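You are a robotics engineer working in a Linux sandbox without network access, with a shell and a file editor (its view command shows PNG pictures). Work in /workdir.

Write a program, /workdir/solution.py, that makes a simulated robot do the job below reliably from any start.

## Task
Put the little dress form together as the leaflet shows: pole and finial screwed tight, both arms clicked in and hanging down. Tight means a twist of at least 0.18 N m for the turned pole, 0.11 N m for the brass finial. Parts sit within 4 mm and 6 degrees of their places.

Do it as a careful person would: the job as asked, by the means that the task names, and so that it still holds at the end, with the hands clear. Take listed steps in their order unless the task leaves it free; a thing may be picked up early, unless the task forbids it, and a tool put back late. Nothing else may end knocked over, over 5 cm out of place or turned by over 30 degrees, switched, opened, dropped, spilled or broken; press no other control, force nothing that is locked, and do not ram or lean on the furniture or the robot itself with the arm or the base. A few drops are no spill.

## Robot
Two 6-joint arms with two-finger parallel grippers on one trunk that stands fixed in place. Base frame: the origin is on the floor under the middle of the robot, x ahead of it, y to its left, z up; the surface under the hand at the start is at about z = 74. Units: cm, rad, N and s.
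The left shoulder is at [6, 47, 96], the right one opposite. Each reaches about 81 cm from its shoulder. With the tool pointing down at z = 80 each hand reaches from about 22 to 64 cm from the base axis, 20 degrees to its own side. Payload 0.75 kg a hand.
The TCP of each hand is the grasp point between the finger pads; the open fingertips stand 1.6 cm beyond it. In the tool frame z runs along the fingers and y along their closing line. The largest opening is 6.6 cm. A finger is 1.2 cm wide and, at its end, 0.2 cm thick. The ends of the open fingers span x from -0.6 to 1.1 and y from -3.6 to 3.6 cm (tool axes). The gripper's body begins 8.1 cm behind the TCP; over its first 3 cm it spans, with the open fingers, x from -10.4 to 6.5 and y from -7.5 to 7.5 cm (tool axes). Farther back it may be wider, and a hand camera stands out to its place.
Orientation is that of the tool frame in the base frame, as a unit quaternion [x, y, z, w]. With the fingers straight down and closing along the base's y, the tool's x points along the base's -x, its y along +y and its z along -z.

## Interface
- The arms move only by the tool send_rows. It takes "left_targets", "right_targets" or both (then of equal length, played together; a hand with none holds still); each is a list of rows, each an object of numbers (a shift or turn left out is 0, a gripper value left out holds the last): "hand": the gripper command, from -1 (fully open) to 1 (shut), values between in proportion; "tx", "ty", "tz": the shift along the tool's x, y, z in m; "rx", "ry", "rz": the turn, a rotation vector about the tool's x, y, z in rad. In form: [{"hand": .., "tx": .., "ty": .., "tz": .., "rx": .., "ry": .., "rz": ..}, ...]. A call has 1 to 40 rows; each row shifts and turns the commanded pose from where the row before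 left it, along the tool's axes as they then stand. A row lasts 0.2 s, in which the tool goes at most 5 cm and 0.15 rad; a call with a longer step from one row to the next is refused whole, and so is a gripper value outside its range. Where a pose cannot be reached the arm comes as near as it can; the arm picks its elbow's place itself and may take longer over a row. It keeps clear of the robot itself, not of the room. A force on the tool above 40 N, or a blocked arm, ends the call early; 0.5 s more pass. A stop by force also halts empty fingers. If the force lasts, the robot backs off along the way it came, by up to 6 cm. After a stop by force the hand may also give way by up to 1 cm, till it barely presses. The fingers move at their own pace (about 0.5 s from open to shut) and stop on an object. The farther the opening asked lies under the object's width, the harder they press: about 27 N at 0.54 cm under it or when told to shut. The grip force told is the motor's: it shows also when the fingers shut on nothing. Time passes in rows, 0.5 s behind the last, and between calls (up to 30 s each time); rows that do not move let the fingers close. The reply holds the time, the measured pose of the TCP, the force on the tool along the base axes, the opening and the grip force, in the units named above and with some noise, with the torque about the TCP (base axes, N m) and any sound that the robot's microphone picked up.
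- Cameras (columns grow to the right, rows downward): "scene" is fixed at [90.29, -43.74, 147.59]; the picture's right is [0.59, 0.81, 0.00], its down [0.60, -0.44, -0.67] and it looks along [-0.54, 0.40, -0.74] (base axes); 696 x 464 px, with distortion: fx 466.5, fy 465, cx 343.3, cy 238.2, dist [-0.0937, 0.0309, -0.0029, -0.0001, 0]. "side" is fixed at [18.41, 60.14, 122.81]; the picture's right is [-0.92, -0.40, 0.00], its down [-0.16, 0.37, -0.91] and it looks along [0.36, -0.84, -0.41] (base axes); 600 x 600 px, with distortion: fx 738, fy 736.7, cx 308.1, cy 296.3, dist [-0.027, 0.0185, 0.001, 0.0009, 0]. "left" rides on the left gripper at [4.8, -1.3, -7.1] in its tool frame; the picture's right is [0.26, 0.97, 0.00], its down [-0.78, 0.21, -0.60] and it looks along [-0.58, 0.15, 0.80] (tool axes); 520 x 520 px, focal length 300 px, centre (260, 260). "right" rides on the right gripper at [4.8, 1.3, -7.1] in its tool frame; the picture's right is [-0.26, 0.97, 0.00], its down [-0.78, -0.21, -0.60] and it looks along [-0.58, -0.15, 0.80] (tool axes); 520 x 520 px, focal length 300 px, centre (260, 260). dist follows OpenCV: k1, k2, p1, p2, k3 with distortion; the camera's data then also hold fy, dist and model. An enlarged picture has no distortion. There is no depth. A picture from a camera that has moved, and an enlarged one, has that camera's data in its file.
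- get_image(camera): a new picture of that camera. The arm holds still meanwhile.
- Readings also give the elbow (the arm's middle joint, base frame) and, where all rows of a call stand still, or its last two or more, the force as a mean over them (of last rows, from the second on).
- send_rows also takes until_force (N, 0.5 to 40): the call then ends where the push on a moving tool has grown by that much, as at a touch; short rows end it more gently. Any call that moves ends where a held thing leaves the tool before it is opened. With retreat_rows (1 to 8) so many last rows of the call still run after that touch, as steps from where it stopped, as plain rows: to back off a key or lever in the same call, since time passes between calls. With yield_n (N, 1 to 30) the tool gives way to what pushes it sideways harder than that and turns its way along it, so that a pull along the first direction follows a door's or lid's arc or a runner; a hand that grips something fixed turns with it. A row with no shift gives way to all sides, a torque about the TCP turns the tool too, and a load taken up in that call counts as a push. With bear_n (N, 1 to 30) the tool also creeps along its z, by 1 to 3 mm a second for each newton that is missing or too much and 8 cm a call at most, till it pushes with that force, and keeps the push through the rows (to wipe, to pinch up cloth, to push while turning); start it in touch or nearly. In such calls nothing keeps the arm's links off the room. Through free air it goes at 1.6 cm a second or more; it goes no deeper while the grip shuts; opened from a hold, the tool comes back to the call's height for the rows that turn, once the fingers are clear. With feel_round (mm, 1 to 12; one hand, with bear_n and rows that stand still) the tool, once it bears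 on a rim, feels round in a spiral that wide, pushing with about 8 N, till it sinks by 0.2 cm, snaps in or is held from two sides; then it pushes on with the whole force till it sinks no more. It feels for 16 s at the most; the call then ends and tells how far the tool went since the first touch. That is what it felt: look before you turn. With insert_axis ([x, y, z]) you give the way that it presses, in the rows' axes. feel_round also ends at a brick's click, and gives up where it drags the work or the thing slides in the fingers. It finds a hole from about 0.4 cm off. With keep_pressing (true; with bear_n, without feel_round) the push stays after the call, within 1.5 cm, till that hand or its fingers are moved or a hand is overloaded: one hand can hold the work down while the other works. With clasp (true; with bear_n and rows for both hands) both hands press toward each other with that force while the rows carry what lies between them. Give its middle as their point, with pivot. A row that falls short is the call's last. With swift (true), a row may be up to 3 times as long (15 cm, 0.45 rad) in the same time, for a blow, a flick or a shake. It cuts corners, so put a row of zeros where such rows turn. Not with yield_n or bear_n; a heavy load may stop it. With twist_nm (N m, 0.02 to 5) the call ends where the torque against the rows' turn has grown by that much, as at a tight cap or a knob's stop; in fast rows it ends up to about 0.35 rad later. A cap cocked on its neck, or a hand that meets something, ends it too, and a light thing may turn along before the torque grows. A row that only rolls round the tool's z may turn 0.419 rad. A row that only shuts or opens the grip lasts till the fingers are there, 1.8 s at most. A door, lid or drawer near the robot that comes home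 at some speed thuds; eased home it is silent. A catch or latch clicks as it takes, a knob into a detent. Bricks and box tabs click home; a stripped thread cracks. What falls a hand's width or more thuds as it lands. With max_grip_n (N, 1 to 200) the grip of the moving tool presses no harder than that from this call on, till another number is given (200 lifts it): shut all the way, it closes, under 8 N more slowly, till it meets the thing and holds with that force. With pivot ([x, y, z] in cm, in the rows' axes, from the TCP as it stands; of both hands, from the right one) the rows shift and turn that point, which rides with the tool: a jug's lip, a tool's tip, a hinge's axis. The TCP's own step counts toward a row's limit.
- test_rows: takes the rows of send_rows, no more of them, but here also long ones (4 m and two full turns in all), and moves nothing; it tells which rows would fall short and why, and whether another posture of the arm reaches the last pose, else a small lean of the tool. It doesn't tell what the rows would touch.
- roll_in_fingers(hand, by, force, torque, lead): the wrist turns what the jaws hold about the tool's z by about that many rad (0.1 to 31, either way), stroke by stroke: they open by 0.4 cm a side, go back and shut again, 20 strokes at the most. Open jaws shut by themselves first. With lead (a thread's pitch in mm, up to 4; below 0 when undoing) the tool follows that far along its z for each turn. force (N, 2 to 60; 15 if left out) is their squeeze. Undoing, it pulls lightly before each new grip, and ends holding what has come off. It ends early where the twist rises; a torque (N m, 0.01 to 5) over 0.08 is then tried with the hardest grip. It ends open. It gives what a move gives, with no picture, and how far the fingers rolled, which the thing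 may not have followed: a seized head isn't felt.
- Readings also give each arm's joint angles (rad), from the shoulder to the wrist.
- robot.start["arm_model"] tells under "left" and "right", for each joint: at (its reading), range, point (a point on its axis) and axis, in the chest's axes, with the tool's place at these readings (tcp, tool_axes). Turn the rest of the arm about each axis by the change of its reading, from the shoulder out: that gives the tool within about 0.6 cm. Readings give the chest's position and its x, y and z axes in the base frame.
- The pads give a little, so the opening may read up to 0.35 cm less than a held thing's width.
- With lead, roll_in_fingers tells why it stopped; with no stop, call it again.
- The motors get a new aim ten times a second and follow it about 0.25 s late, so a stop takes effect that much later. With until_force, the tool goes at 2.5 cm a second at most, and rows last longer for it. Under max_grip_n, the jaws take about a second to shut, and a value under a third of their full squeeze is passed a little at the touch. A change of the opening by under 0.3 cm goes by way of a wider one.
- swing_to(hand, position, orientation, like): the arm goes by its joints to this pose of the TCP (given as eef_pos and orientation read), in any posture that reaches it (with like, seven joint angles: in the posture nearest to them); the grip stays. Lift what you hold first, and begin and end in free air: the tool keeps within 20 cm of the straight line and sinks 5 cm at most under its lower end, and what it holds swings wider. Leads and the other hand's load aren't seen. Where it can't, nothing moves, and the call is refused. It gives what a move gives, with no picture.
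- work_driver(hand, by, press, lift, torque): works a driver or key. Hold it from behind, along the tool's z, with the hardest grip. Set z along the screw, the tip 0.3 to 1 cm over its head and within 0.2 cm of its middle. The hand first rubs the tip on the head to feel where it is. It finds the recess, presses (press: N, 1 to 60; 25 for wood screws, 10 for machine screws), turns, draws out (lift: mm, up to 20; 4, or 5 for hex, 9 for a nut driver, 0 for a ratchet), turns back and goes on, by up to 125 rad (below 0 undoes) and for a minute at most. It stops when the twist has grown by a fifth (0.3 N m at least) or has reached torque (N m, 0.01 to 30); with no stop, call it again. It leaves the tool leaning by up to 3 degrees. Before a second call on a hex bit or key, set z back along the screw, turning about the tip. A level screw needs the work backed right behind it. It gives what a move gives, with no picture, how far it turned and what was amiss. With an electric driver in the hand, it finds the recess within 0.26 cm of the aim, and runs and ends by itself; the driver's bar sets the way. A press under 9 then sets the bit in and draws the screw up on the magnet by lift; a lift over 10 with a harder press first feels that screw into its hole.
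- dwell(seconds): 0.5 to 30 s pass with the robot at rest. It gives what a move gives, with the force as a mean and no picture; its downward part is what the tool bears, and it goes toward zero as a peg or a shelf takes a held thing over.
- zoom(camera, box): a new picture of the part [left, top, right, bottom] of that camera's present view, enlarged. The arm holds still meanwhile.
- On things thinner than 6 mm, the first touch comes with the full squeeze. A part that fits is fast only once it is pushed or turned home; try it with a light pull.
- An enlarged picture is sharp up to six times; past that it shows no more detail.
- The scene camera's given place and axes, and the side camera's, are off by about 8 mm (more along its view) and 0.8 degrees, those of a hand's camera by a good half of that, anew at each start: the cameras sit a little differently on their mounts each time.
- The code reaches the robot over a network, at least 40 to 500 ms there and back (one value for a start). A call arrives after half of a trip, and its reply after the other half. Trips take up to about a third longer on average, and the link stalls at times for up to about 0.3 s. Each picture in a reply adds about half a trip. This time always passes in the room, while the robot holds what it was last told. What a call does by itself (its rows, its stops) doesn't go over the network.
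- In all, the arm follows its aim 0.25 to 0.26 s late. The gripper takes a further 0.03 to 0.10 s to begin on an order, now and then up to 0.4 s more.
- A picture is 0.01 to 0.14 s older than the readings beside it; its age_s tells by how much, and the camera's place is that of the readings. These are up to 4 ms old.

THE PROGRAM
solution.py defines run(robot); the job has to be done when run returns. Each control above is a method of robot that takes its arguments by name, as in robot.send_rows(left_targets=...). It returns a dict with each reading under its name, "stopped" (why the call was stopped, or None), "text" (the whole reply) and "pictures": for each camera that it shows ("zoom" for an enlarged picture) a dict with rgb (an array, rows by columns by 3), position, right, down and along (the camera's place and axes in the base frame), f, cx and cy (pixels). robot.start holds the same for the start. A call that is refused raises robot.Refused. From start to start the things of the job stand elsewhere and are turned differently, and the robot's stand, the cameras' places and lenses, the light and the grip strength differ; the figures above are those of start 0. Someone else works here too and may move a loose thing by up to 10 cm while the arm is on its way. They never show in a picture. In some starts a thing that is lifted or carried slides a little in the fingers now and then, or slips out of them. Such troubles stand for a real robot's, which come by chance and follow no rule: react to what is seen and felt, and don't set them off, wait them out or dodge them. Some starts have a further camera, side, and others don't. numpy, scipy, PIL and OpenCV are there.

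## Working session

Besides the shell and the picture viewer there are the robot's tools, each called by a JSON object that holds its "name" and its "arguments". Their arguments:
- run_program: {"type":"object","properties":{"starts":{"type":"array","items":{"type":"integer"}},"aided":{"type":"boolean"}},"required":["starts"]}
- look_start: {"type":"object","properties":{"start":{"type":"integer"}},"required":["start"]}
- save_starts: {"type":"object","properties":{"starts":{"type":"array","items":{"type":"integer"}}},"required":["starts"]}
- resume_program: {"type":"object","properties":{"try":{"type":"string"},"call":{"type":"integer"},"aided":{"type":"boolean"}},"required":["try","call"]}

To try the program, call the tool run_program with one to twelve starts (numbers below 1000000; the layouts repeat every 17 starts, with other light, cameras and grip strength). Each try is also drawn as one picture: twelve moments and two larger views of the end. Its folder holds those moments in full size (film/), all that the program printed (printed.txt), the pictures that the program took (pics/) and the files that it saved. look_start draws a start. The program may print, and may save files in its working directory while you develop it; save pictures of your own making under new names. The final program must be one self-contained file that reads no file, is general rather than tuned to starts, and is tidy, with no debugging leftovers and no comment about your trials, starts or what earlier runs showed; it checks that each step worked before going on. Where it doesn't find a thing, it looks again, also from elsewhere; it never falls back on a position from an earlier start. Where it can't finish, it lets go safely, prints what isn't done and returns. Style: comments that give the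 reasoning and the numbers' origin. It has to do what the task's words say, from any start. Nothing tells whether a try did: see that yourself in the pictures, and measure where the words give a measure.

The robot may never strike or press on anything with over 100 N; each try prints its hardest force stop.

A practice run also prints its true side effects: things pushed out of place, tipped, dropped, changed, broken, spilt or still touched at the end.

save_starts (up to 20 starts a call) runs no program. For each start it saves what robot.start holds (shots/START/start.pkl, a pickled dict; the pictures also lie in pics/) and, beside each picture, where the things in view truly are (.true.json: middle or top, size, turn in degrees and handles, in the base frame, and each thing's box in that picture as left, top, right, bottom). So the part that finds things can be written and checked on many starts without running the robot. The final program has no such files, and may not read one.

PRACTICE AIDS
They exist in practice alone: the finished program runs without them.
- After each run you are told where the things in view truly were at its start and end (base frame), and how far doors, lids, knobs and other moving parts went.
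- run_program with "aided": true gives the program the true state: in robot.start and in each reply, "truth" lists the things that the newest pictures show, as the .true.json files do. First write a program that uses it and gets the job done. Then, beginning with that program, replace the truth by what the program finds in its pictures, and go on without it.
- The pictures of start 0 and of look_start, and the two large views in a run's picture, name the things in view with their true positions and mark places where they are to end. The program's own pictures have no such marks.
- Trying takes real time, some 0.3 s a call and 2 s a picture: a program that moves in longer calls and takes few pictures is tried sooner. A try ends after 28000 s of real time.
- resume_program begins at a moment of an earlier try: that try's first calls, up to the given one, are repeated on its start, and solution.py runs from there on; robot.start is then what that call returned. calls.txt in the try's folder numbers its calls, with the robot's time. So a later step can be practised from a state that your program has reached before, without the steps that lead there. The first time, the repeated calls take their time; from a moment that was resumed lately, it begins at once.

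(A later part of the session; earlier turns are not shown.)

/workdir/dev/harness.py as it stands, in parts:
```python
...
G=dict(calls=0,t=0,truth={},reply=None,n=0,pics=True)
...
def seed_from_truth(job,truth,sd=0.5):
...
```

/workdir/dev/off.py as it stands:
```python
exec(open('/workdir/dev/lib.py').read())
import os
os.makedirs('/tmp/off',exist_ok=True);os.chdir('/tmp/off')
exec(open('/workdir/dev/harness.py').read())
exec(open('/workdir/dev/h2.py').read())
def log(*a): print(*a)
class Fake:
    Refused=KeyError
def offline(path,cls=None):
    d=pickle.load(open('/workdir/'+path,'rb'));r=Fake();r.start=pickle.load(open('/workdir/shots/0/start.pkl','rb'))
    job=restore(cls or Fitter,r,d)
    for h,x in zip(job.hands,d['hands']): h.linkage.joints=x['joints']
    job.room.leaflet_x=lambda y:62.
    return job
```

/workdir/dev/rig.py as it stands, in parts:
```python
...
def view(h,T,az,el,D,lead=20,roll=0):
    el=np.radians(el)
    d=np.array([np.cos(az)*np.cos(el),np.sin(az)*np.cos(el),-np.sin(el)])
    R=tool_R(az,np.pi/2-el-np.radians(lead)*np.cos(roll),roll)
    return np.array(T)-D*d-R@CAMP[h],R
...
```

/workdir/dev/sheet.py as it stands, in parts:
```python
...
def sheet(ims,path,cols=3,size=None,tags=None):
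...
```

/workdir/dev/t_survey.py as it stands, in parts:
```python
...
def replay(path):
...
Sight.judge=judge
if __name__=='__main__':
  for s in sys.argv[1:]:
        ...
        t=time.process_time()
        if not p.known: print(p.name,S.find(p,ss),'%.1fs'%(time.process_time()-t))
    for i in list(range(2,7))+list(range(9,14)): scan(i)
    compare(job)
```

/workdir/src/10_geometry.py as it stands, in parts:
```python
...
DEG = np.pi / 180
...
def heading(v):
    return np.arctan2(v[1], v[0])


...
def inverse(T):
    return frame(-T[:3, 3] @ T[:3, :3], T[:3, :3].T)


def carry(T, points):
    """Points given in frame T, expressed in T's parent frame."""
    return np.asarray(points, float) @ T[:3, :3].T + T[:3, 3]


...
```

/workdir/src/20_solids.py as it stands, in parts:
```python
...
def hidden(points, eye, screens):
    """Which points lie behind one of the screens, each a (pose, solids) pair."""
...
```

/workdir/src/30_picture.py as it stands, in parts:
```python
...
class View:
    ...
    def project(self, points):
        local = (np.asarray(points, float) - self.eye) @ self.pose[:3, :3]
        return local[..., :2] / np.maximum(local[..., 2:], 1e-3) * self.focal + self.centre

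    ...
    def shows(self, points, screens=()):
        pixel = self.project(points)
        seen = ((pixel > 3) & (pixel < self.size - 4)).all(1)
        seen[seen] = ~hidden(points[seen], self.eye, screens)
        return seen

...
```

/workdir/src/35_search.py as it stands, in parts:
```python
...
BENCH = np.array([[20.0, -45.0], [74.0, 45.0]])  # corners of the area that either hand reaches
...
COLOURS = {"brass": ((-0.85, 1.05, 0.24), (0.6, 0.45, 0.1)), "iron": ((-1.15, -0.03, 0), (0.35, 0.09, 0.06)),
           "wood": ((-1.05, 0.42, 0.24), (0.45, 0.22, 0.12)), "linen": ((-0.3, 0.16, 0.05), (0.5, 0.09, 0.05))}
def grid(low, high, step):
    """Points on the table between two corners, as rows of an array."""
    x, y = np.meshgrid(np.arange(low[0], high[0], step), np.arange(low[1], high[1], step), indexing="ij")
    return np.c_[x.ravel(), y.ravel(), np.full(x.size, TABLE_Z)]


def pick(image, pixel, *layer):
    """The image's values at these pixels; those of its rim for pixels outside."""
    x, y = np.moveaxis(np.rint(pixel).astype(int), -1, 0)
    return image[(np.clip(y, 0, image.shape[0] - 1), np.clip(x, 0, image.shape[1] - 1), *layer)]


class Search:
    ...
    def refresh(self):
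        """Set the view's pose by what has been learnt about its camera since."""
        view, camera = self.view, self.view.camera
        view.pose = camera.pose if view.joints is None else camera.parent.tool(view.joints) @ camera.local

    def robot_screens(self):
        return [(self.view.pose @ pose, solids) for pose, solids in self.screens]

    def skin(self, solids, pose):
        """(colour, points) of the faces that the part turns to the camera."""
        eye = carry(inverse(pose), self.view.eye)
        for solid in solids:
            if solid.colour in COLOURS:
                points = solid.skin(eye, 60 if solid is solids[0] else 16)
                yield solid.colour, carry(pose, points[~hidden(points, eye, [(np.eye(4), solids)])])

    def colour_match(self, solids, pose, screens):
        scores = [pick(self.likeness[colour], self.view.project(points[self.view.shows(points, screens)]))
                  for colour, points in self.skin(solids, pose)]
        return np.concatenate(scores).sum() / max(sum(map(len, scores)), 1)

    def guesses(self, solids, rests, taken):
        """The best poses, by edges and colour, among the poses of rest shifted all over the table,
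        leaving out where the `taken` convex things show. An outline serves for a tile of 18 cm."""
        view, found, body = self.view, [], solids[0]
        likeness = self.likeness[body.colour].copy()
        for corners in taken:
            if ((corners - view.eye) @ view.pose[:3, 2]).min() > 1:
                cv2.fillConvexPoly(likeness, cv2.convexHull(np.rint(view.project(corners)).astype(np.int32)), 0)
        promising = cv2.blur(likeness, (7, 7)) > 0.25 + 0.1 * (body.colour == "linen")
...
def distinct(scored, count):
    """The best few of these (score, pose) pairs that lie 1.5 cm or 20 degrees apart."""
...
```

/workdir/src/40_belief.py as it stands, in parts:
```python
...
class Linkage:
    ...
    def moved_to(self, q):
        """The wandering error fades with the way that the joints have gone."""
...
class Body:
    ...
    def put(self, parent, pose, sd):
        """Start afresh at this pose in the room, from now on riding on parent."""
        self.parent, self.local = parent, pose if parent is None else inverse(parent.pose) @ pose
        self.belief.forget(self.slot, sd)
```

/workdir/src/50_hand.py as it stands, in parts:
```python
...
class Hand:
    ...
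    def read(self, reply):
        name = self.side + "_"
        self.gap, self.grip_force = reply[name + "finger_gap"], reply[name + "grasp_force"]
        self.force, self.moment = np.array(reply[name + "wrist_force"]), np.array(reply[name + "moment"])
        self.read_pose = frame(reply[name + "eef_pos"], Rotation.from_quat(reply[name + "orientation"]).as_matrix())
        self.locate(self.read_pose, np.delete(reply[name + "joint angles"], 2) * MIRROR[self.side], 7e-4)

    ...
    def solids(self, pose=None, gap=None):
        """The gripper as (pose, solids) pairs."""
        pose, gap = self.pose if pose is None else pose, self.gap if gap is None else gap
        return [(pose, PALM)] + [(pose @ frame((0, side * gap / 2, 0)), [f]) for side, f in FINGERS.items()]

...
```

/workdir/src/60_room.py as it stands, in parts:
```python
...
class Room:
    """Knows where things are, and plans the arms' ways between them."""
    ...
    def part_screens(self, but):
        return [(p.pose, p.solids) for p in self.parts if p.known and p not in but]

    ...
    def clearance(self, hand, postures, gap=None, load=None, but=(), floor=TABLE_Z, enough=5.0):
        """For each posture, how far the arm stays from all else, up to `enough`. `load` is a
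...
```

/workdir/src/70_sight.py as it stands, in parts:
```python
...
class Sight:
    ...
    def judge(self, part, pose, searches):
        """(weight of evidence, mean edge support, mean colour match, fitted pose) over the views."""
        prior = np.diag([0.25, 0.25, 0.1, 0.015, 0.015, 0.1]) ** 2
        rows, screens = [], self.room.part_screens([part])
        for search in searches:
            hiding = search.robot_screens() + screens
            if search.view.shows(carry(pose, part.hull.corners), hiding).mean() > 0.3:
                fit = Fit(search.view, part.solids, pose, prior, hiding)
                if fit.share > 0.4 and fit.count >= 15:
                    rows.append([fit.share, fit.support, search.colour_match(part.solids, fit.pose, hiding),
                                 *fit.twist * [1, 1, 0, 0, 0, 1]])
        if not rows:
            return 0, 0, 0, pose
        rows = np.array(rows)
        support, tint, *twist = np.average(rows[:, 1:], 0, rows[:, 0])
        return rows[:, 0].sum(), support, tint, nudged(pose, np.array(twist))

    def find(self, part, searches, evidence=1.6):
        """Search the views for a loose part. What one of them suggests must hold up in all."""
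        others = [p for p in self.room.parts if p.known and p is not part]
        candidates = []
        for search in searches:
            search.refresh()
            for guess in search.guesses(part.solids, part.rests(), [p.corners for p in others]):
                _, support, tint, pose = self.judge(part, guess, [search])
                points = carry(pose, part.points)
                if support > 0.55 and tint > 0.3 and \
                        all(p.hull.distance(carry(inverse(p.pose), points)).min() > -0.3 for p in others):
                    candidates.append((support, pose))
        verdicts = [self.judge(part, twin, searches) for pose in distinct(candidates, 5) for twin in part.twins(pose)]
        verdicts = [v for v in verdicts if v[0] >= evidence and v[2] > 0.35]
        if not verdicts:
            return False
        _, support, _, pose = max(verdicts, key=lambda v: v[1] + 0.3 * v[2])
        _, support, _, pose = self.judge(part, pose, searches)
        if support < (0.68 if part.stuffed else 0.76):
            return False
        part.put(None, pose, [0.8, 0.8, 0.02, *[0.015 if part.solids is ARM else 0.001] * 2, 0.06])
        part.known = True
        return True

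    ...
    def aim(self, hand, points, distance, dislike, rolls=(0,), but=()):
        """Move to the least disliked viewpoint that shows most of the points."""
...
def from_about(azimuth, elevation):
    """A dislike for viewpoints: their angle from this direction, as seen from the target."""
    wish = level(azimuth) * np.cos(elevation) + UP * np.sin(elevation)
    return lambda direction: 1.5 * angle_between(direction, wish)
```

```bash
cd /workdir && python3 - <<'E'
p='src/35_search.py';s=open(p).read()
old=s[s.index("    def skin(self"):s.index("    def guesses")]
new='''    def colour_match(self, solids, pose, screens):
        """How well the faces that the part turns to the camera have their colours. Small pieces of
        another colour count for more than their area, for they tell which way round it lies."""
        eye, total, weight = carry(inverse(pose), self.view.eye), 0.0, 1e-9
        for solid in solids:
            if solid.colour in COLOURS:
                points = solid.skin(eye, 60 if solid is solids[0] else 30)
                points = carry(pose, points[~hidden(points, eye, [(np.eye(4), solids)])])
                scores = pick(self.likeness[solid.colour], self.view.project(points[self.view.shows(points, screens)]))
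                total, weight = total + scores.sum(), weight + len(scores)
        return total / weight

'''
s=s.replace(old,new);open(p,'w').write(s)
p='src/70_sight.py';s=open(p).read()
old=s[s.index("        verdicts = [self.judge"):s.index("        part.put(None, pose, [0.8")]
new='''        twins = [twin for pose in distinct(candidates, 5) for twin in part.twins(pose)]
        for keep in (3, 1):
            verdicts = [self.judge(part, pose, searches) for pose in twins]
            verdicts = sorted((v for v in verdicts if v[0] >= evidence), key=lambda v: -v[1] - 0.6 * v[2])[:keep]
            twins = [v[3] for v in verdicts]
        if not verdicts:
            return False
        _, support, tint, pose = verdicts[0]
        if support < (0.62 if part.stuffed else 0.76) or support + 0.6 * tint < 1.0:
            return False
'''
s=s.replace(old,new)
s=s.replace("        for search in searches:\n            search.refresh()\n            for guess","        for search in searches:\n            search.refresh()\n        for search in searches[:6]:\n            for guess")
open(p,'w').write(s)
p='dev/t_survey.py';s=open(p).read()
s=s.replace("        if not p.known: print(p.name,S.find(p,ss)","        if not p.known and p not in job.arms: print(p.name,S.find(p,ss)")
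s=s.replace("range(9,14)): scan(i)","range(9,14)): ss.append(scan(i))\n    for p in job.arms: t=time.process_time();print(p.name,S.find(p,ss),'%.1fs'%(time.process_time()-t))")
open(p,'w').write(s)
E
(python3 dev/t_survey.py 10 1 > /tmp/s10.txt & python3 dev/t_survey.py 11 15 > /tmp/s11.txt; wait; cat /tmp/s10.txt /tmp/s11.txt | grep "padded\|False" | cut -c1-170)
cat > /tmp/dbg.py <<'E'
exec(open('/workdir/dev/t_survey.py').read().split("if __name__")[0])
job,scan,d=replay('runs/031_start15');seed_from_truth(job,d['start']['truth']);S=job.sight
for h,(q,g) in zip(job.hands,d['rec'][9][2]): h.linkage.moved_to(q);h.gap=g;print(q,h.pose[:3,3],job.room.clearance(h,q))
h=job.right;h.travel=lambda way,**k:print(way)
_p=Room.plan
def plan(*a,**k):
    t=time.time()
    try: return _p(*a,**k)
    except Trouble as e: print(e,a[2],time.time()-t);raise
Room.plan=plan
tgt=np.array([48,-12,75.]);back=heading(h.shoulder-tgt)
for az,el,roll,dd in((0,65,1.3,26),(.7,40,0,24)): print(S.aim(h,tgt,dd,from_about(back+az,el*DEG),(roll,)))
E
python3 /tmp/dbg.py
```

```text
       padded arm w6.1 s0.72 t0.58 d0.8 yaw 90
       padded arm w5.5 s0.60 t0.51 d1.8 yaw -83
       padded arm w12.9 s0.66 t0.48 d1.3 yaw 75
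       padded arm w12.1 s0.74 t0.67 d0.7 yaw -98
       padded arm w13.0 s0.58 t0.45 d2.5 yaw 75
       padded arm w12.5 s0.64 t0.58 d1.8 yaw -97
       padded arm w11.6 s0.62 t0.53 d0.7 yaw -102
       padded arm w12.1 s0.61 t0.42 d1.4 yaw 84
       padded arm w5.8 s0.65 t0.50 d1.6 yaw -84
       padded arm w7.9 s0.57 t0.26 d0.6 yaw 105
       padded arm w12.1 s0.74 t0.66 d0.8 yaw -98
       padded arm w6.0 s0.73 t0.60 d0.8 yaw 90
       padded arm w12.5 s0.73 t0.64 d1.3 yaw -97
padded arm True 8.0s
       padded arm w12.6 s0.58 t0.21 d25.2 yaw -94
       padded arm w12.7 s0.57 t0.20 d25.5 yaw 93
       padded arm w9.8 s0.37 t0.20 d19.8 yaw 89
       padded arm w10.8 s0.34 t0.21 d20.8 yaw -81
       padded arm w9.7 s0.35 t0.21 d22.1 yaw 90
       padded arm w9.3 s0.32 t0.22 d23.1 yaw -76
       padded arm w6.9 s0.75 t0.62 d0.9 yaw 93
       padded arm w5.5 s0.72 t0.56 d1.9 yaw -78
       padded arm w5.0 s0.68 t0.52 d2.2 yaw -90
       padded arm w7.7 s0.57 t0.27 d0.9 yaw 98
       padded arm w6.5 s0.76 t0.60 d0.8 yaw 92
       padded arm w5.5 s0.68 t0.52 d1.7 yaw -79
       padded arm w5.4 s0.69 t0.53 d2.2 yaw -90
padded arm True 7.2s
   padded arm est [49.39 -9.41 74.85] est-true [ 0.69 -0.31 -0.05] tilt est 88.8 true 90 yaw 173.0
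   padded arm est [ 44.47 -16.86  74.85] est-true [ 0.67 -0.46 -0.05] tilt est 88.7 true 90 yaw 3.0
       padded arm w10.1 s0.79 t0.71 d0.7 yaw 73
       padded arm w9.5 s0.74 t0.50 d0.9 yaw -98
       padded arm w9.4 s0.64 t0.46 d0.9 yaw -109
       padded arm w9.3 s0.63 t0.48 d0.5 yaw 78
       padded arm w12.9 s0.70 t0.39 d1.8 yaw 85
       padded arm w12.7 s0.69 t0.53 d0.8 yaw -89
       padded arm w11.9 s0.61 t0.41 d1.0 yaw -85
       padded arm w11.7 s0.67 t0.41 d1.8 yaw 97
       padded arm w9.2 s0.54 t0.41 d0.6 yaw -94
       padded arm w9.1 s0.56 t0.43 d0.8 yaw 94
       padded arm w10.1 s0.79 t0.70 d0.7 yaw 73
       padded arm w9.5 s0.74 t0.50 d0.9 yaw -98
       padded arm w12.7 s0.72 t0.55 d0.7 yaw -87
padded arm True 6.1s
       padded arm w9.0 s0.60 t0.16 d26.1 yaw -15
       padded arm w9.3 s0.50 t0.10 d24.9 yaw 172
       padded arm w12.9 s0.67 t0.42 d1.8 yaw 90
       padded arm w12.5 s0.80 t0.62 d0.7 yaw -82
       padded arm w12.0 s0.65 t0.40 d0.7 yaw -96
       padded arm w12.5 s0.63 t0.39 d1.9 yaw 93
       padded arm w13.6 s0.58 t0.39 d2.1 yaw 77
       padded arm w13.5 s0.50 t0.37 d1.5 yaw -96
       padded arm w11.7 s0.55 t0.38 d0.6 yaw -81
       padded arm w11.6 s0.57 t0.39 d1.9 yaw 108
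       padded arm w12.6 s0.84 t0.64 d0.8 yaw -84
       padded arm w12.9 s0.68 t0.42 d1.8 yaw 89
       padded arm w11.9 s0.68 t0.42 d0.4 yaw -98
padded arm True 6.2s
   padded arm est [ 48.96 -23.64  74.85] est-true [ 0.46  0.56 -0.05] tilt est 88.7 true 90 yaw -17.0
   padded arm est [ 47.44 -12.61  74.85] est-true [ 0.54  0.59 -0.05] tilt est 88.8 true 90 yaw -175.0
       padded arm w10.4 s0.85 t0.64 d0.5 yaw 72
       padded arm w10.2 s0.79 t0.54 d1.8 yaw -100
       padded arm w14.5 s0.74 t0.54 d0.9 yaw 58
       padded arm w14.7 s0.85 t0.68 d0.5 yaw -114
       padded arm w8.7 s0.71 t0.35 d20.0 yaw -8
       padded arm w8.6 s0.61 t0.25 d18.5 yaw -179
       padded arm w11.0 s0.59 t0.43 d2.0 yaw -97
       padded arm w11.3 s0.58 t0.31 d0.7 yaw 90
       padded arm w14.2 s0.64 t0.40 d0.6 yaw -126
       padded arm w15.0 s0.61 t0.42 d0.7 yaw 60
       padded arm w14.7 s0.84 t0.67 d0.4 yaw -114
       padded arm w10.0 s0.85 t0.64 d0.5 yaw 72
       padded arm w10.2 s0.79 t0.54 d1.8 yaw -101
padded arm True 9.1s
       padded arm w10.4 s0.85 t0.64 d0.5 yaw 72
       padded arm w10.2 s0.79 t0.54 d1.8 yaw -100
       padded arm w9.6 s0.76 t0.59 d1.0 yaw 73
       padded arm w9.5 s0.68 t0.50 d2.2 yaw -99
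       padded arm w8.7 s0.71 t0.35 d20.0 yaw -8
       padded arm w8.6 s0.61 t0.25 d18.5 yaw -179
       padded arm w11.6 s0.65 t0.44 d1.5 yaw -110
       padded arm w11.5 s0.55 t0.38 d0.6 yaw 73
       padded arm w11.0 s0.59 t0.43 d2.0 yaw -97
       padded arm w11.3 s0.58 t0.31 d0.7 yaw 90
       padded arm w10.0 s0.85 t0.64 d0.5 yaw 72
       padded arm w10.2 s0.79 t0.54 d1.8 yaw -101
       padded arm w9.9 s0.85 t0.63 d0.7 yaw 72
padded arm True 8.8s
   padded arm est [48.8   4.07 74.85] est-true [-0.   -0.43 -0.05] tilt est 88.8 true 90 yaw 157.0
   padded arm est [ 50.73 -10.    74.85] est-true [-0.17 -0.5  -0.05] tilt est 88.7 true 90 yaw -18.0
       padded arm w6.1 s0.90 t0.62 d0.5 yaw 111
       padded arm w6.3 s0.87 t0.60 d1.4 yaw -60
       padded arm w6.2 s0.73 t0.52 d1.7 yaw -83
       padded arm w6.1 s0.64 t0.37 d0.4 yaw 107
       padded arm w6.3 s0.71 t0.39 d1.6 yaw 77
       padded arm w6.0 s0.80 t0.57 d0.5 yaw -93
       padded arm w4.4 s0.71 t0.38 d0.9 yaw -98
       padded arm w4.4 s0.63 t0.34 d1.9 yaw 88
       padded arm w4.8 s0.53 t0.42 d1.9 yaw -88
       padded arm w4.8 s0.62 t0.32 d2.5 yaw 97
       padded arm w6.1 s0.89 t0.63 d0.5 yaw 111
       padded arm w6.3 s0.87 t0.60 d1.4 yaw -60
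       padded arm w5.9 s0.88 t0.62 d0.4 yaw -91
padded arm True 4.1s
       padded arm w6.3 s0.71 t0.39 d1.6 yaw 77
       padded arm w6.0 s0.80 t0.57 d0.5 yaw -93
       padded arm w4.3 s0.56 t0.45 d2.9 yaw -93
       padded arm w4.8 s0.50 t0.30 d3.3 yaw 98
       padded arm w4.4 s0.71 t0.38 d0.9 yaw -98
       padded arm w4.4 s0.63 t0.34 d1.9 yaw 88
       padded arm w5.2 s0.63 t0.48 d1.8 yaw -108
       padded arm w5.8 s0.58 t0.34 d2.3 yaw 77
       padded arm w4.5 s0.57 t0.37 d2.1 yaw 88
       padded arm w4.7 s0.64 t0.48 d0.9 yaw -84
       padded arm w5.9 s0.88 t0.62 d0.4 yaw -91
       padded arm w5.8 s0.75 t0.43 d1.5 yaw 78
       padded arm w4.4 s0.71 t0.41 d0.9 yaw -99
padded arm True 3.6s
   padded arm est [ 56.01 -28.71  74.85] est-true [ 0.41  0.29 -0.05] tilt est 88.7 true 90 yaw 20.0
   padded arm est [ 51.01 -20.83  74.85] est-true [ 0.41  0.07 -0.05] tilt est 88.8 true 90 yaw 179.0
[-0.281 -0.465  1.905 -0.017  1.35   0.012] [ 33.292  38.785 110.641] [5.]
[ 0.93   0.423  1.245  0.135  1.157 -0.114] [36.207 -2.378 99.168] [5.]
False
False
```

```bash
cd /workdir && cat > /tmp/map.py <<'E'
exec(open('/workdir/dev/t_survey.py').read().split("if __name__")[0])
G['judge']=0
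def log(*a): pass
ims=[]
for s in sys.argv[1:]:
    job,scan,d=replay('runs/031_start'+s);S=job.sight;n=len(d['rec']);seed_from_truth(job,d['start']['truth'],.3)
    ss=[scan(i) for i in [n-2,n-1,0,1,7,8]+list(range(2,7))+list(range(9,14))]
    cells=grid(*BENCH,.5);shape=(108,180)
    shown=np.zeros(len(cells));plain=np.zeros(len(cells));t=time.time()
    for x in ss:
        x.refresh();ok=x.view.shows(cells,x.robot_screens()+job.room.part_screens([]))
        shown+=ok;plain+=ok&pick(x.plain,x.view.project(cells))
    print(time.time()-t)
    f=(plain/np.maximum(shown,1)).reshape(shape);im=np.dstack([f*255,f*255,f*255]).astype(np.uint8);im[(shown==0).reshape(shape)]=(0,0,255);im[((plain==0)&(shown>0)).reshape(shape)]=(255,0,0)
    ims.append(cv2.resize(im[::-1,::-1],None,fx=4,fy=4,interpolation=0))
    if s==sys.argv[1]: sheet([np.where(x.plain[...,None],x.view.rgb,x.view.rgb//3) for x in ss[:6]],'/tmp/b.png',3,520)
sheet(ims,'/tmp/a.png',2)
E
python3 /tmp/map.py 1 10 11 15
```

```text
1.108058214187622
1.1399412155151367
0.9056742191314697
0.7596151828765869
```

View /tmp/a.png

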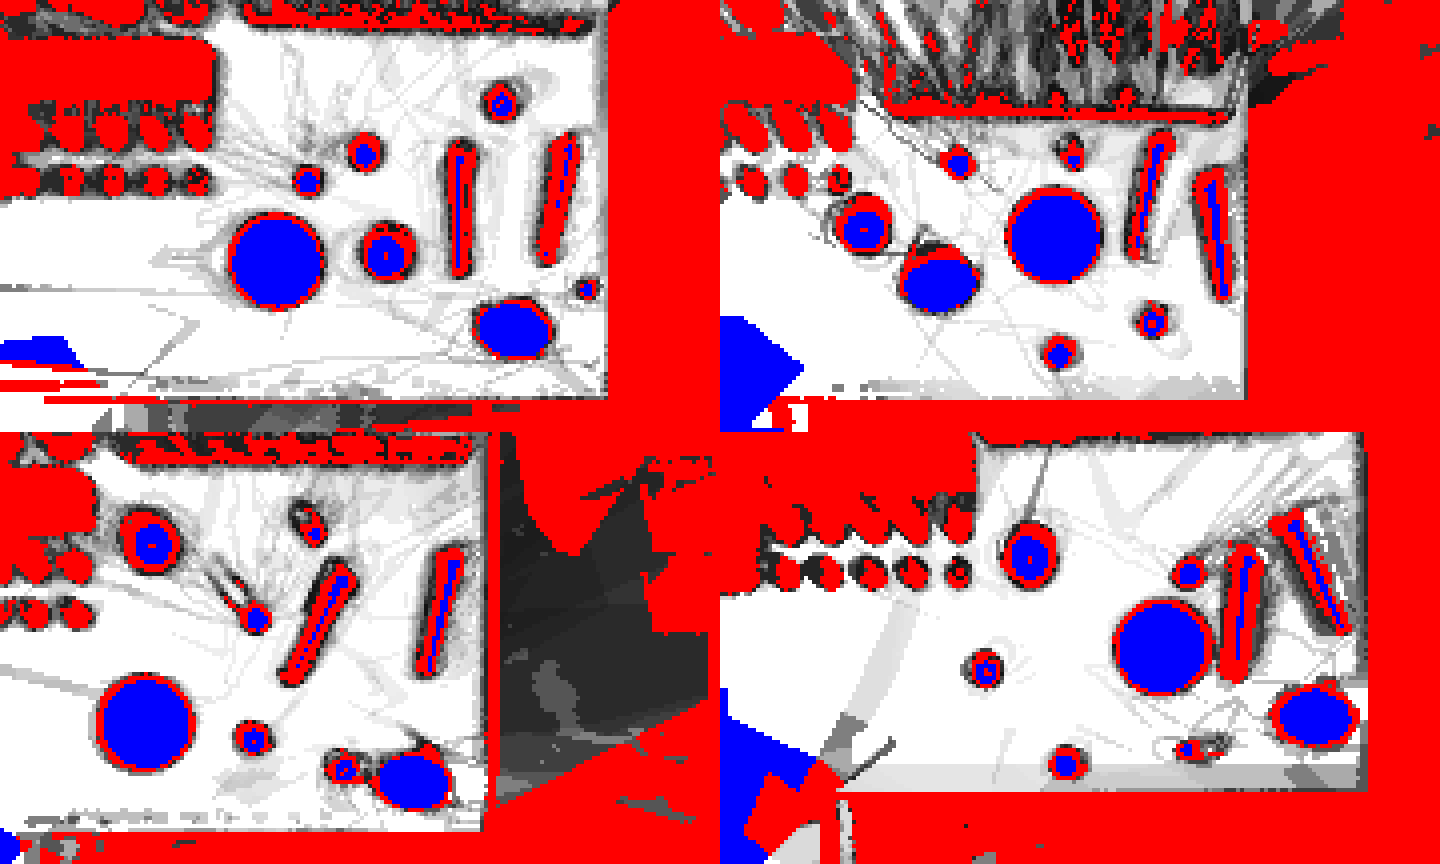

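```bash
cd /workdir && grep -h "MOUNT\|RELAY" runs/0[12]*/log.txt | cut -c1-220; grep -n "roll\|grip\|gap" runs/026_start0/log.txt | tail -42 | cut -c1-120
```

```text
[210 381s] MOUNT brass collar cpu 0.09355777799999998 1.3561272838321754 right pitch 29.999999999999996 [ 0.701  1.063  0.926 -0.05   0.689  0.152] [ 1.061  1.024  0.69  -0.012  0.96   0.091]
[210 381s] MOUNT brass collar cpu 0.097066392 1.3555582889572726 right pitch 29.999999999999996 [ 0.701  1.063  0.926 -0.05   0.689  0.152] [ 1.061  1.024  0.691 -0.012  0.96   0.089]
[253 465s] MOUNT linen torso cpu 0.12097197900000012 1.6769884765446195 right pitch 50.0 [ 0.832  0.487  1.535 -0.464  1.917  2.6  ] [ 1.065  0.65   0.894 -0.041  0.784  0.106]
[253 0s] MOUNT linen torso cpu 0.31350054200000005 1.2377820128423367 right pitch 18.0 [ 0.415  0.275  2.868 -0.232 -1.513  0.03 ] [ 1.071  0.585  1.474  0.134 -0.434 -0.073]
[253 0s] MOUNT linen torso cpu 0.380374969 1.2377820128423367 right pitch 18.0 [ 0.415  0.275  2.868 -0.232 -1.513  0.03 ] [ 1.071  0.585  1.474  0.134 -0.434 -0.073]
[253 0s] MOUNT linen torso cpu 0.6993084989999999 1.5161884831807717 right pitch 16.0 [-0.062  0.35   2.224  1.324  1.586  0.588] [0.867 0.652 1.223 1.694 0.722 1.33 ]
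[253 0s] MOUNT linen torso cpu 0.6794975459999999 1.5161884831807717 right pitch 16.0 [-0.062  0.35   2.224  1.324  1.586  0.588] [0.867 0.652 1.223 1.694 0.722 1.33 ]
253 MOUNT linen torso cpu 0.7007801109999999 1.5161884831807717 right pitch 16.0 [-0.062  0.35   2.224  1.324  1.586  0.588] [0.867 0.652 1.223 1.694 0.722 1.33 ]
303 MOUNT neck cap cpu 1.0833236309999998 1.0715515318745807 left pitch 8.0 [-1.078  0.852  1.274 -0.027  0.841  0.098] [-0.816  0.263  1.223  0.018  1.481 -0.11 ]
    log('MOUNT',p.name,'cpu',time.process_time()-t0,m.cost,m.hand.side,'pitch',m.grasp.cost/1.5/DEG,m.taking[0],m.leaving[0])
337 MOUNT brass finial cpu 0.575447604 1.001449924965432 left pitch 16.0 [-1.17   0.956  1.077  0.009  0.762 -0.066] [-0.765  0.148  1.365 -0.085  1.296  0.215]
17:390  l grip1 38.57 13.07 108.47 F 2 -2 0.6 gap 3.38 0.0
18:391  l roll6 38.67 13.11 108.48 F 1 -1 -0.5 Mz -0.07
22:395  l grip1 38.67 13.24 108.47 F 4 -2 3.7 gap 2.42 15.8
25:397  l roll12 38.53 13.32 108.47 F 4 -2 -0.1 Mz 0.06 q [-0.8   0.42  0.9   0.    1.82  2.24]
26:398  l grip1 38.52 13.28 108.49 F 3 -2 1.2 gap 3.4 0.0
27:399  l roll12 38.56 13.29 108.49 F 4 -3 1.9 Mz -0.04 q [-0.8   0.42  0.9   0.01  1.81 -2.48]
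31:403  l grip1 38.51 13.31 108.27 F -0 0 0.2 gap 2.38 16.2
34:405  l roll12 38.61 13.30 108.22 F 0 0 1.0 Mz 0.08 q [-0.8   0.42  0.9   0.    1.81  2.24]
35:406  l grip1 38.59 13.33 108.18 F -1 1 0.2 gap 3.39 0.1
36:407  l roll12 38.52 13.33 107.98 F -2 3 -1.6 Mz -0.04 q [-0.8   0.43  0.91  0.    1.82 -2.49]
40:411  l grip1 38.66 13.00 107.85 F 2 -2 0.3 gap 2.28 15.7
43:413  l roll12 38.88 13.29 107.70 F 6 -4 9.1 Mz 0.05 q [-0.8   0.43  0.91  0.01  1.8   2.24]
44:414  l grip1 38.69 13.27 107.51 F -1 1 0.5 gap 3.44 0.1
45:415  l roll12 38.53 13.16 107.30 F -2 1 -0.3 Mz -0.02 q [-0.8   0.43  0.92  0.    1.8  -2.49]
49:419  l grip1 38.50 13.38 108.05 F -2 1 0.0 gap 2.38 15.7
52:421  l roll12 38.44 13.37 107.98 F 2 -4 4.1 Mz 0.08 q [-0.8   0.42  0.91  0.    1.81  2.24]
53:422  l grip1 38.48 13.37 107.95 F 2 -3 2.6 gap 3.39 0.0
54:423  l roll12 38.40 13.40 107.76 F 1 -1 1.6 Mz -0.05 q [-0.8   0.42  0.92  0.    1.81 -2.48]
58:427  l grip1 38.51 13.23 108.42 F -2 1 -0.5 gap 2.4 15.7
61:429  l roll12 38.53 13.42 108.42 F -1 2 1.2 Mz 0.09 q [-0.8   0.41  0.91  0.    1.8   2.24]
62:430  l grip1 38.48 13.42 108.43 F -1 2 -1.3 gap 3.4 0.2
63:431  l roll12 38.60 13.34 108.43 F 2 -1 0.9 Mz -0.03 q [-0.8   0.41  0.92  0.01  1.8  -2.48]
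67:435  l grip1 38.54 13.23 108.12 F 3 -4 2.0 gap 2.4 15.3
70:437  l roll12 38.55 13.36 108.08 F 5 -3 -0.3 Mz 0.09 q [-0.8   0.41  0.93  0.01  1.79  2.24]
71:438  l grip1 38.44 13.38 108.09 F 1 -1 -0.5 gap 3.39 0.0
72:439  l roll12 38.31 13.37 108.09 F -0 0 -0.6 Mz -0.05 q [-0.8   0.41  0.93  0.    1.8  -2.49]
76:443  l grip1 38.55 13.14 107.87 F 4 -5 3.4 gap 2.38 16.0
79:445  l roll12 38.76 13.32 107.82 F 0 -2 0.7 Mz 0.09 q [-0.8   0.42  0.93  0.    1.78  2.24]
80:446  l grip1 38.70 13.46 107.82 F 0 -0 0.7 gap 3.38 0.1
81:447  l roll12 38.68 13.34 107.80 F 4 -4 2.6 Mz -0.01 q [-0.8   0.41  0.93  0.    1.79 -2.48]
85:451  l grip1 38.59 13.25 107.79 F -4 3 0.4 gap 2.38 15.7
89:453  l roll12 38.57 13.33 107.71 F 1 0 1.3 Mz -0.14 q [-0.8   0.42  0.93  0.01  1.79  2.23]
90:454  l roll1 38.59 13.32 107.70 F 3 -4 4.7 Mz 0.26
91:455  l roll1 38.61 13.32 107.70 F 1 -2 2.0 Mz 0.27
92:456  l roll1 38.58 13.33 107.71 F -0 0 0.7 Mz 0.24
93:457  l roll1 38.60 13.33 107.72 F 3 -3 2.9 Mz 0.17
94:458  l roll1 38.56 13.36 107.71 F -2 3 0.3 Mz 0.22
95:459  l roll1 38.57 13.36 107.71 F -1 -0 0.7 Mz 0.22
96:460  l roll1 38.61 13.33 107.72 F 3 -3 3.3 Mz 0.16
97:461  l roll1 38.56 13.35 107.72 F -2 4 0.4 Mz 0.25
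98:462  l grip1 38.57 13.30 107.72 F 1 -1 0.3 gap 3.99 0.1
102:464  r grip1 37.90 12.29 103.90 F 1 2 -0.2 gap 4.81 0.1
```

```bash
cd /workdir && grep -n "roll\|grip" runs/017_start0/log.txt | tail -30 | cut -c1-130; cut -c1-200 runs/027_start0/log.txt | grep -v " v[0-9]" | head -70
```

```text
22:[174 327s]    l 15 rows roll [38.13 13.03 81.62] F [-4.9  2.   5.4] Mz 0.08 gap 2.46 27.1
28:[176 328s]    l 1 rows grip [38.36 12.99 81.59] F [-1.9  1.7  1.1] Mz 0.05 gap 3.55 0.1
29:[177 332s]    l 15 rows roll [38.35 13.04 81.58] F [-1.4  0.8  1.4] Mz -0.03 gap 3.55 0.0
34:[180 336s]    l 1 rows grip [38.06 13.13 81.69] F [ 0.6 -1.   0.4] Mz 0.02 gap 2.46 27.0
36:[182 342s]    l 15 rows roll [38.22 13.15 81.62] F [-0.6  1.9  2.2] Mz 0.07 gap 2.46 27.1
42:[184 343s]    l 1 rows grip [38.3  13.11 81.59] F [-0.2 -0.1  0.8] Mz 0.06 gap 3.55 0.1
43:[185 347s]    l 15 rows roll [38.09 12.99 81.5 ] F [ 0.  -1.7  3. ] Mz -0.03 gap 3.55 0.1
48:[188 351s]    l 1 rows grip [38.31 12.98 81.58] F [-1.2  0.7  0.2] Mz 0.02 gap 2.48 27.3
50:[190 356s]    l 15 rows roll [38.29 12.99 81.47] F [-0.5 -1.4  3.8] Mz 0.09 gap 2.48 27.2
56:[192 357s]    l 1 rows grip [38.36 13.02 81.46] F [ 0.7 -0.3  1. ] Mz 0.03 gap 3.57 0.0
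57:[193 360s]    l 15 rows roll [38.4  13.12 81.45] F [-2.5  1.4  0.8] Mz -0.06 gap 3.57 0.1
62:[196 365s]    l 1 rows grip [38.4  12.9  81.48] F [ 0.7 -1.4  0.2] Mz -0.06 gap 2.46 26.5
65:[198 370s]    l 15 rows roll [38.48 13.02 81.37] F [ 0.9 -0.8  0.1] Mz -0.3 gap 2.48 27.0
72:[201 372s]    l 1 rows roll [38.48 13.03 81.37] F [ 0.9 -1.1  1.5] Mz 0.2 gap 2.46 26.8
74:[202 373s]    l 1 rows roll [38.5  13.04 81.37] F [ 0.8 -1.5  1.1] Mz 0.28 gap 2.46 27.2
76:[203 374s]    l 1 rows roll [38.5  13.05 81.37] F [-0.5 -1.9  0.8] Mz 0.34 gap 2.46 26.5
78:[204 375s]    l 1 rows roll [38.51 13.06 81.36] F [ 1.4 -2.3  1.8] Mz 0.34 gap 2.46 27.7
80:[205 375s]    l 1 rows roll [38.51 13.06 81.36] F [ 0.1 -1.4  0.4] Mz 0.37 gap 2.46 27.2
82:[206 376s]    l 1 rows roll [38.51 13.06 81.38] F [ 0.5 -2.   1.2] Mz 0.36 gap 2.46 27.1
84:[207 377s]    l 1 rows roll [38.51 13.06 81.38] F [ 1.1 -2.3  1.4] Mz 0.39 gap 2.48 27.4
86:[208 378s]    l 1 rows roll [38.53 13.05 81.38] F [ 1.3 -2.1  0.6] Mz 0.35 gap 2.44 27.2
88:[209 379s]    l 1 rows roll [38.55 13.06 81.38] F [ 1.5 -1.4  0.3] Mz 0.35 gap 2.44 27.4
90:[210 379s]    l 1 rows roll [38.55 13.07 81.38] F [ 0.6 -1.6  0.6] Mz 0.33 gap 2.48 26.8
92:[211 380s]    l 1 rows roll [38.56 13.08 81.38] F [ 0.8 -1.6  1.1] Mz 0.36 gap 2.48 27.1
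94:[212 381s]    l 1 rows roll [38.54 13.1  81.39] F [-1.   2.3 -0.1] Mz 0.32 gap 2.48 26.8
100:[214 382s]    l 1 rows roll [38.56 13.09 81.38] F [ 0.8 -1.2  1.4] Mz 0.24 gap 2.48 27.6
102:[215 383s]    l 1 rows roll [38.55 13.12 81.38] F [-1.7  1.2  0. ] Mz 0.22 gap 2.46 27.0
104:[216 384s]    l 1 rows roll [38.53 13.11 81.38] F [ 0.5 -1.   0.9] Mz 0.29 gap 2.46 26.6
106:[217 385s]    l 1 rows roll [38.6  13.13 81.37] F [ 0.4 -2.   1.8] Mz 0.39 gap 2.48 27.4
108:[218 386s]    l 1 rows roll [38.86 13.48 81.39] F [-0.5  2.5  0.2] Mz 0.28 gap 2.48 26.6
467 cpu 0.011464072999999964 0.8089586578634413 [ 0.501  0.924  1.117 -0.004  1.134 -2.519] [0.782 0.914 1.072 1.686 1.386 1.256] [[  0.864  -0.503   0.005  34.224]
 [  0.503   0.864   0.008  10.647]
 [ -0.008  -0.004   1.    100.043]
 [  0.      0.      0.      1.   ]]
468  r follow16 41.90 -7.40 104.24 F 2 1 -0.9 q [ 0.79  0.12  2.   -0.17 -0.23 -0.66]
469 TEXT swing_to {'hand': 'right', 'position': [42.3095341109529, -22.128931141357906, 101.89463953972214], 'orientation': [0.760391019565496, -0.4729897688941044, 0.1940494143705086, -0.400538388507
470  r follow24 52.76 -21.28 80.68 F 4 2 0.4 q [ 0.5   0.83  1.12 -0.01  1.23 -2.53]
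472  r follow5 52.63 -20.73 80.94 F -6 -3 -0.1
473  r grip1 52.65 -20.68 81.06 F -7 -3 0.3 gap 4.2 0.1
474  r follow8 52.91 -20.67 77.63 F -2 -2 -0.1
476  r follow6 52.85 -20.67 75.99 F -2 -0 -0.3
477  r follow5 52.84 -20.65 75.74 F -6 -4 0.0
478  r follow5 52.96 -20.56 75.77 F 1 1 -0.2
479  r grip1 52.95 -20.58 75.78 F -3 -1 0.1 gap 1.8 27.1
480  r follow8 52.98 -20.60 78.34 F 6 3 -0.4
481 [[ 0.067  0.065  0.996  2.449]
 [ 0.994 -0.086 -0.061  1.094]
 [ 0.082  0.994 -0.071  1.094]
 [ 0.     0.     0.     1.   ]]
481    padded arm est [ 49.11 -20.91  76.79] est-true [ 0.01  0.19 -0.71] tilt est 84.4 true 89 yaw -141.0
482  l grip1 38.68 13.21 107.64 F 3 -3 3.0 gap 3.39 0.1
483  l roll9 38.58 13.37 107.75 F -2 3 -2.3 Mz -0.06
485  l follow5 38.28 13.01 107.87 F 0 -1 0.3
486  l grip1 38.29 12.99 107.87 F 3 -2 1.2 gap 2.4 16.2
487  l roll4 38.26 12.97 107.86 F -2 3 -0.4 Mz -0.04
489  l grip1 38.33 13.02 107.83 F -3 3 -2.4 gap 3.4 0.2
490  l roll1 38.33 12.97 107.83 F 0 -1 1.2 Mz 0.06
492  l grip1 38.40 12.94 107.89 F 3 -3 4.5 gap 2.38 15.4
493  l roll1 38.41 12.90 107.89 F 5 -5 6.4 Mz -0.07
494    linen torso est [38.36 12.78 95.46] est-true [-0.14 -0.22  0.16] tilt est 0.4 true 0 yaw -151.0
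496  r follow62 30.38 7.35 97.57 F -4 -4 -0.3 q [0.8  0.79 1.31 1.71 1.37 1.15]
497 REL padded arm [ 8.51 -0.09 15.29] tilt 2.2 err [-0.55  0.37  0.12] t90 y-59.0 [-0.1  -0.14  0.16] t0 y-151.0
498 REL padded arm [ 8.51 -0.08 15.3 ] tilt 2.2 err [-0.55  0.38  0.12] t90 y-59.0 [-0.1  -0.13  0.16] t0 y-151.0
499  r follow6 31.55 7.70 97.32 F 0 0 -1.5
500  r feed 31.74 7.86 97.58 F -2 -2 -1.2
501 REL padded arm [ 6.91  0.18 15.32] tilt 0.9 err [-0.5   0.33  0.02] t91 y-64.0 [-0.1  -0.11  0.16] t0 y-151.0
502 REL padded arm [ 6.91  0.18 15.32] tilt 0.9 err [-0.5   0.33  0.02] t91 y-64.0 [-0.1  -0.11  0.16] t0 y-151.0
503 CHECKPOINT peg 503
```

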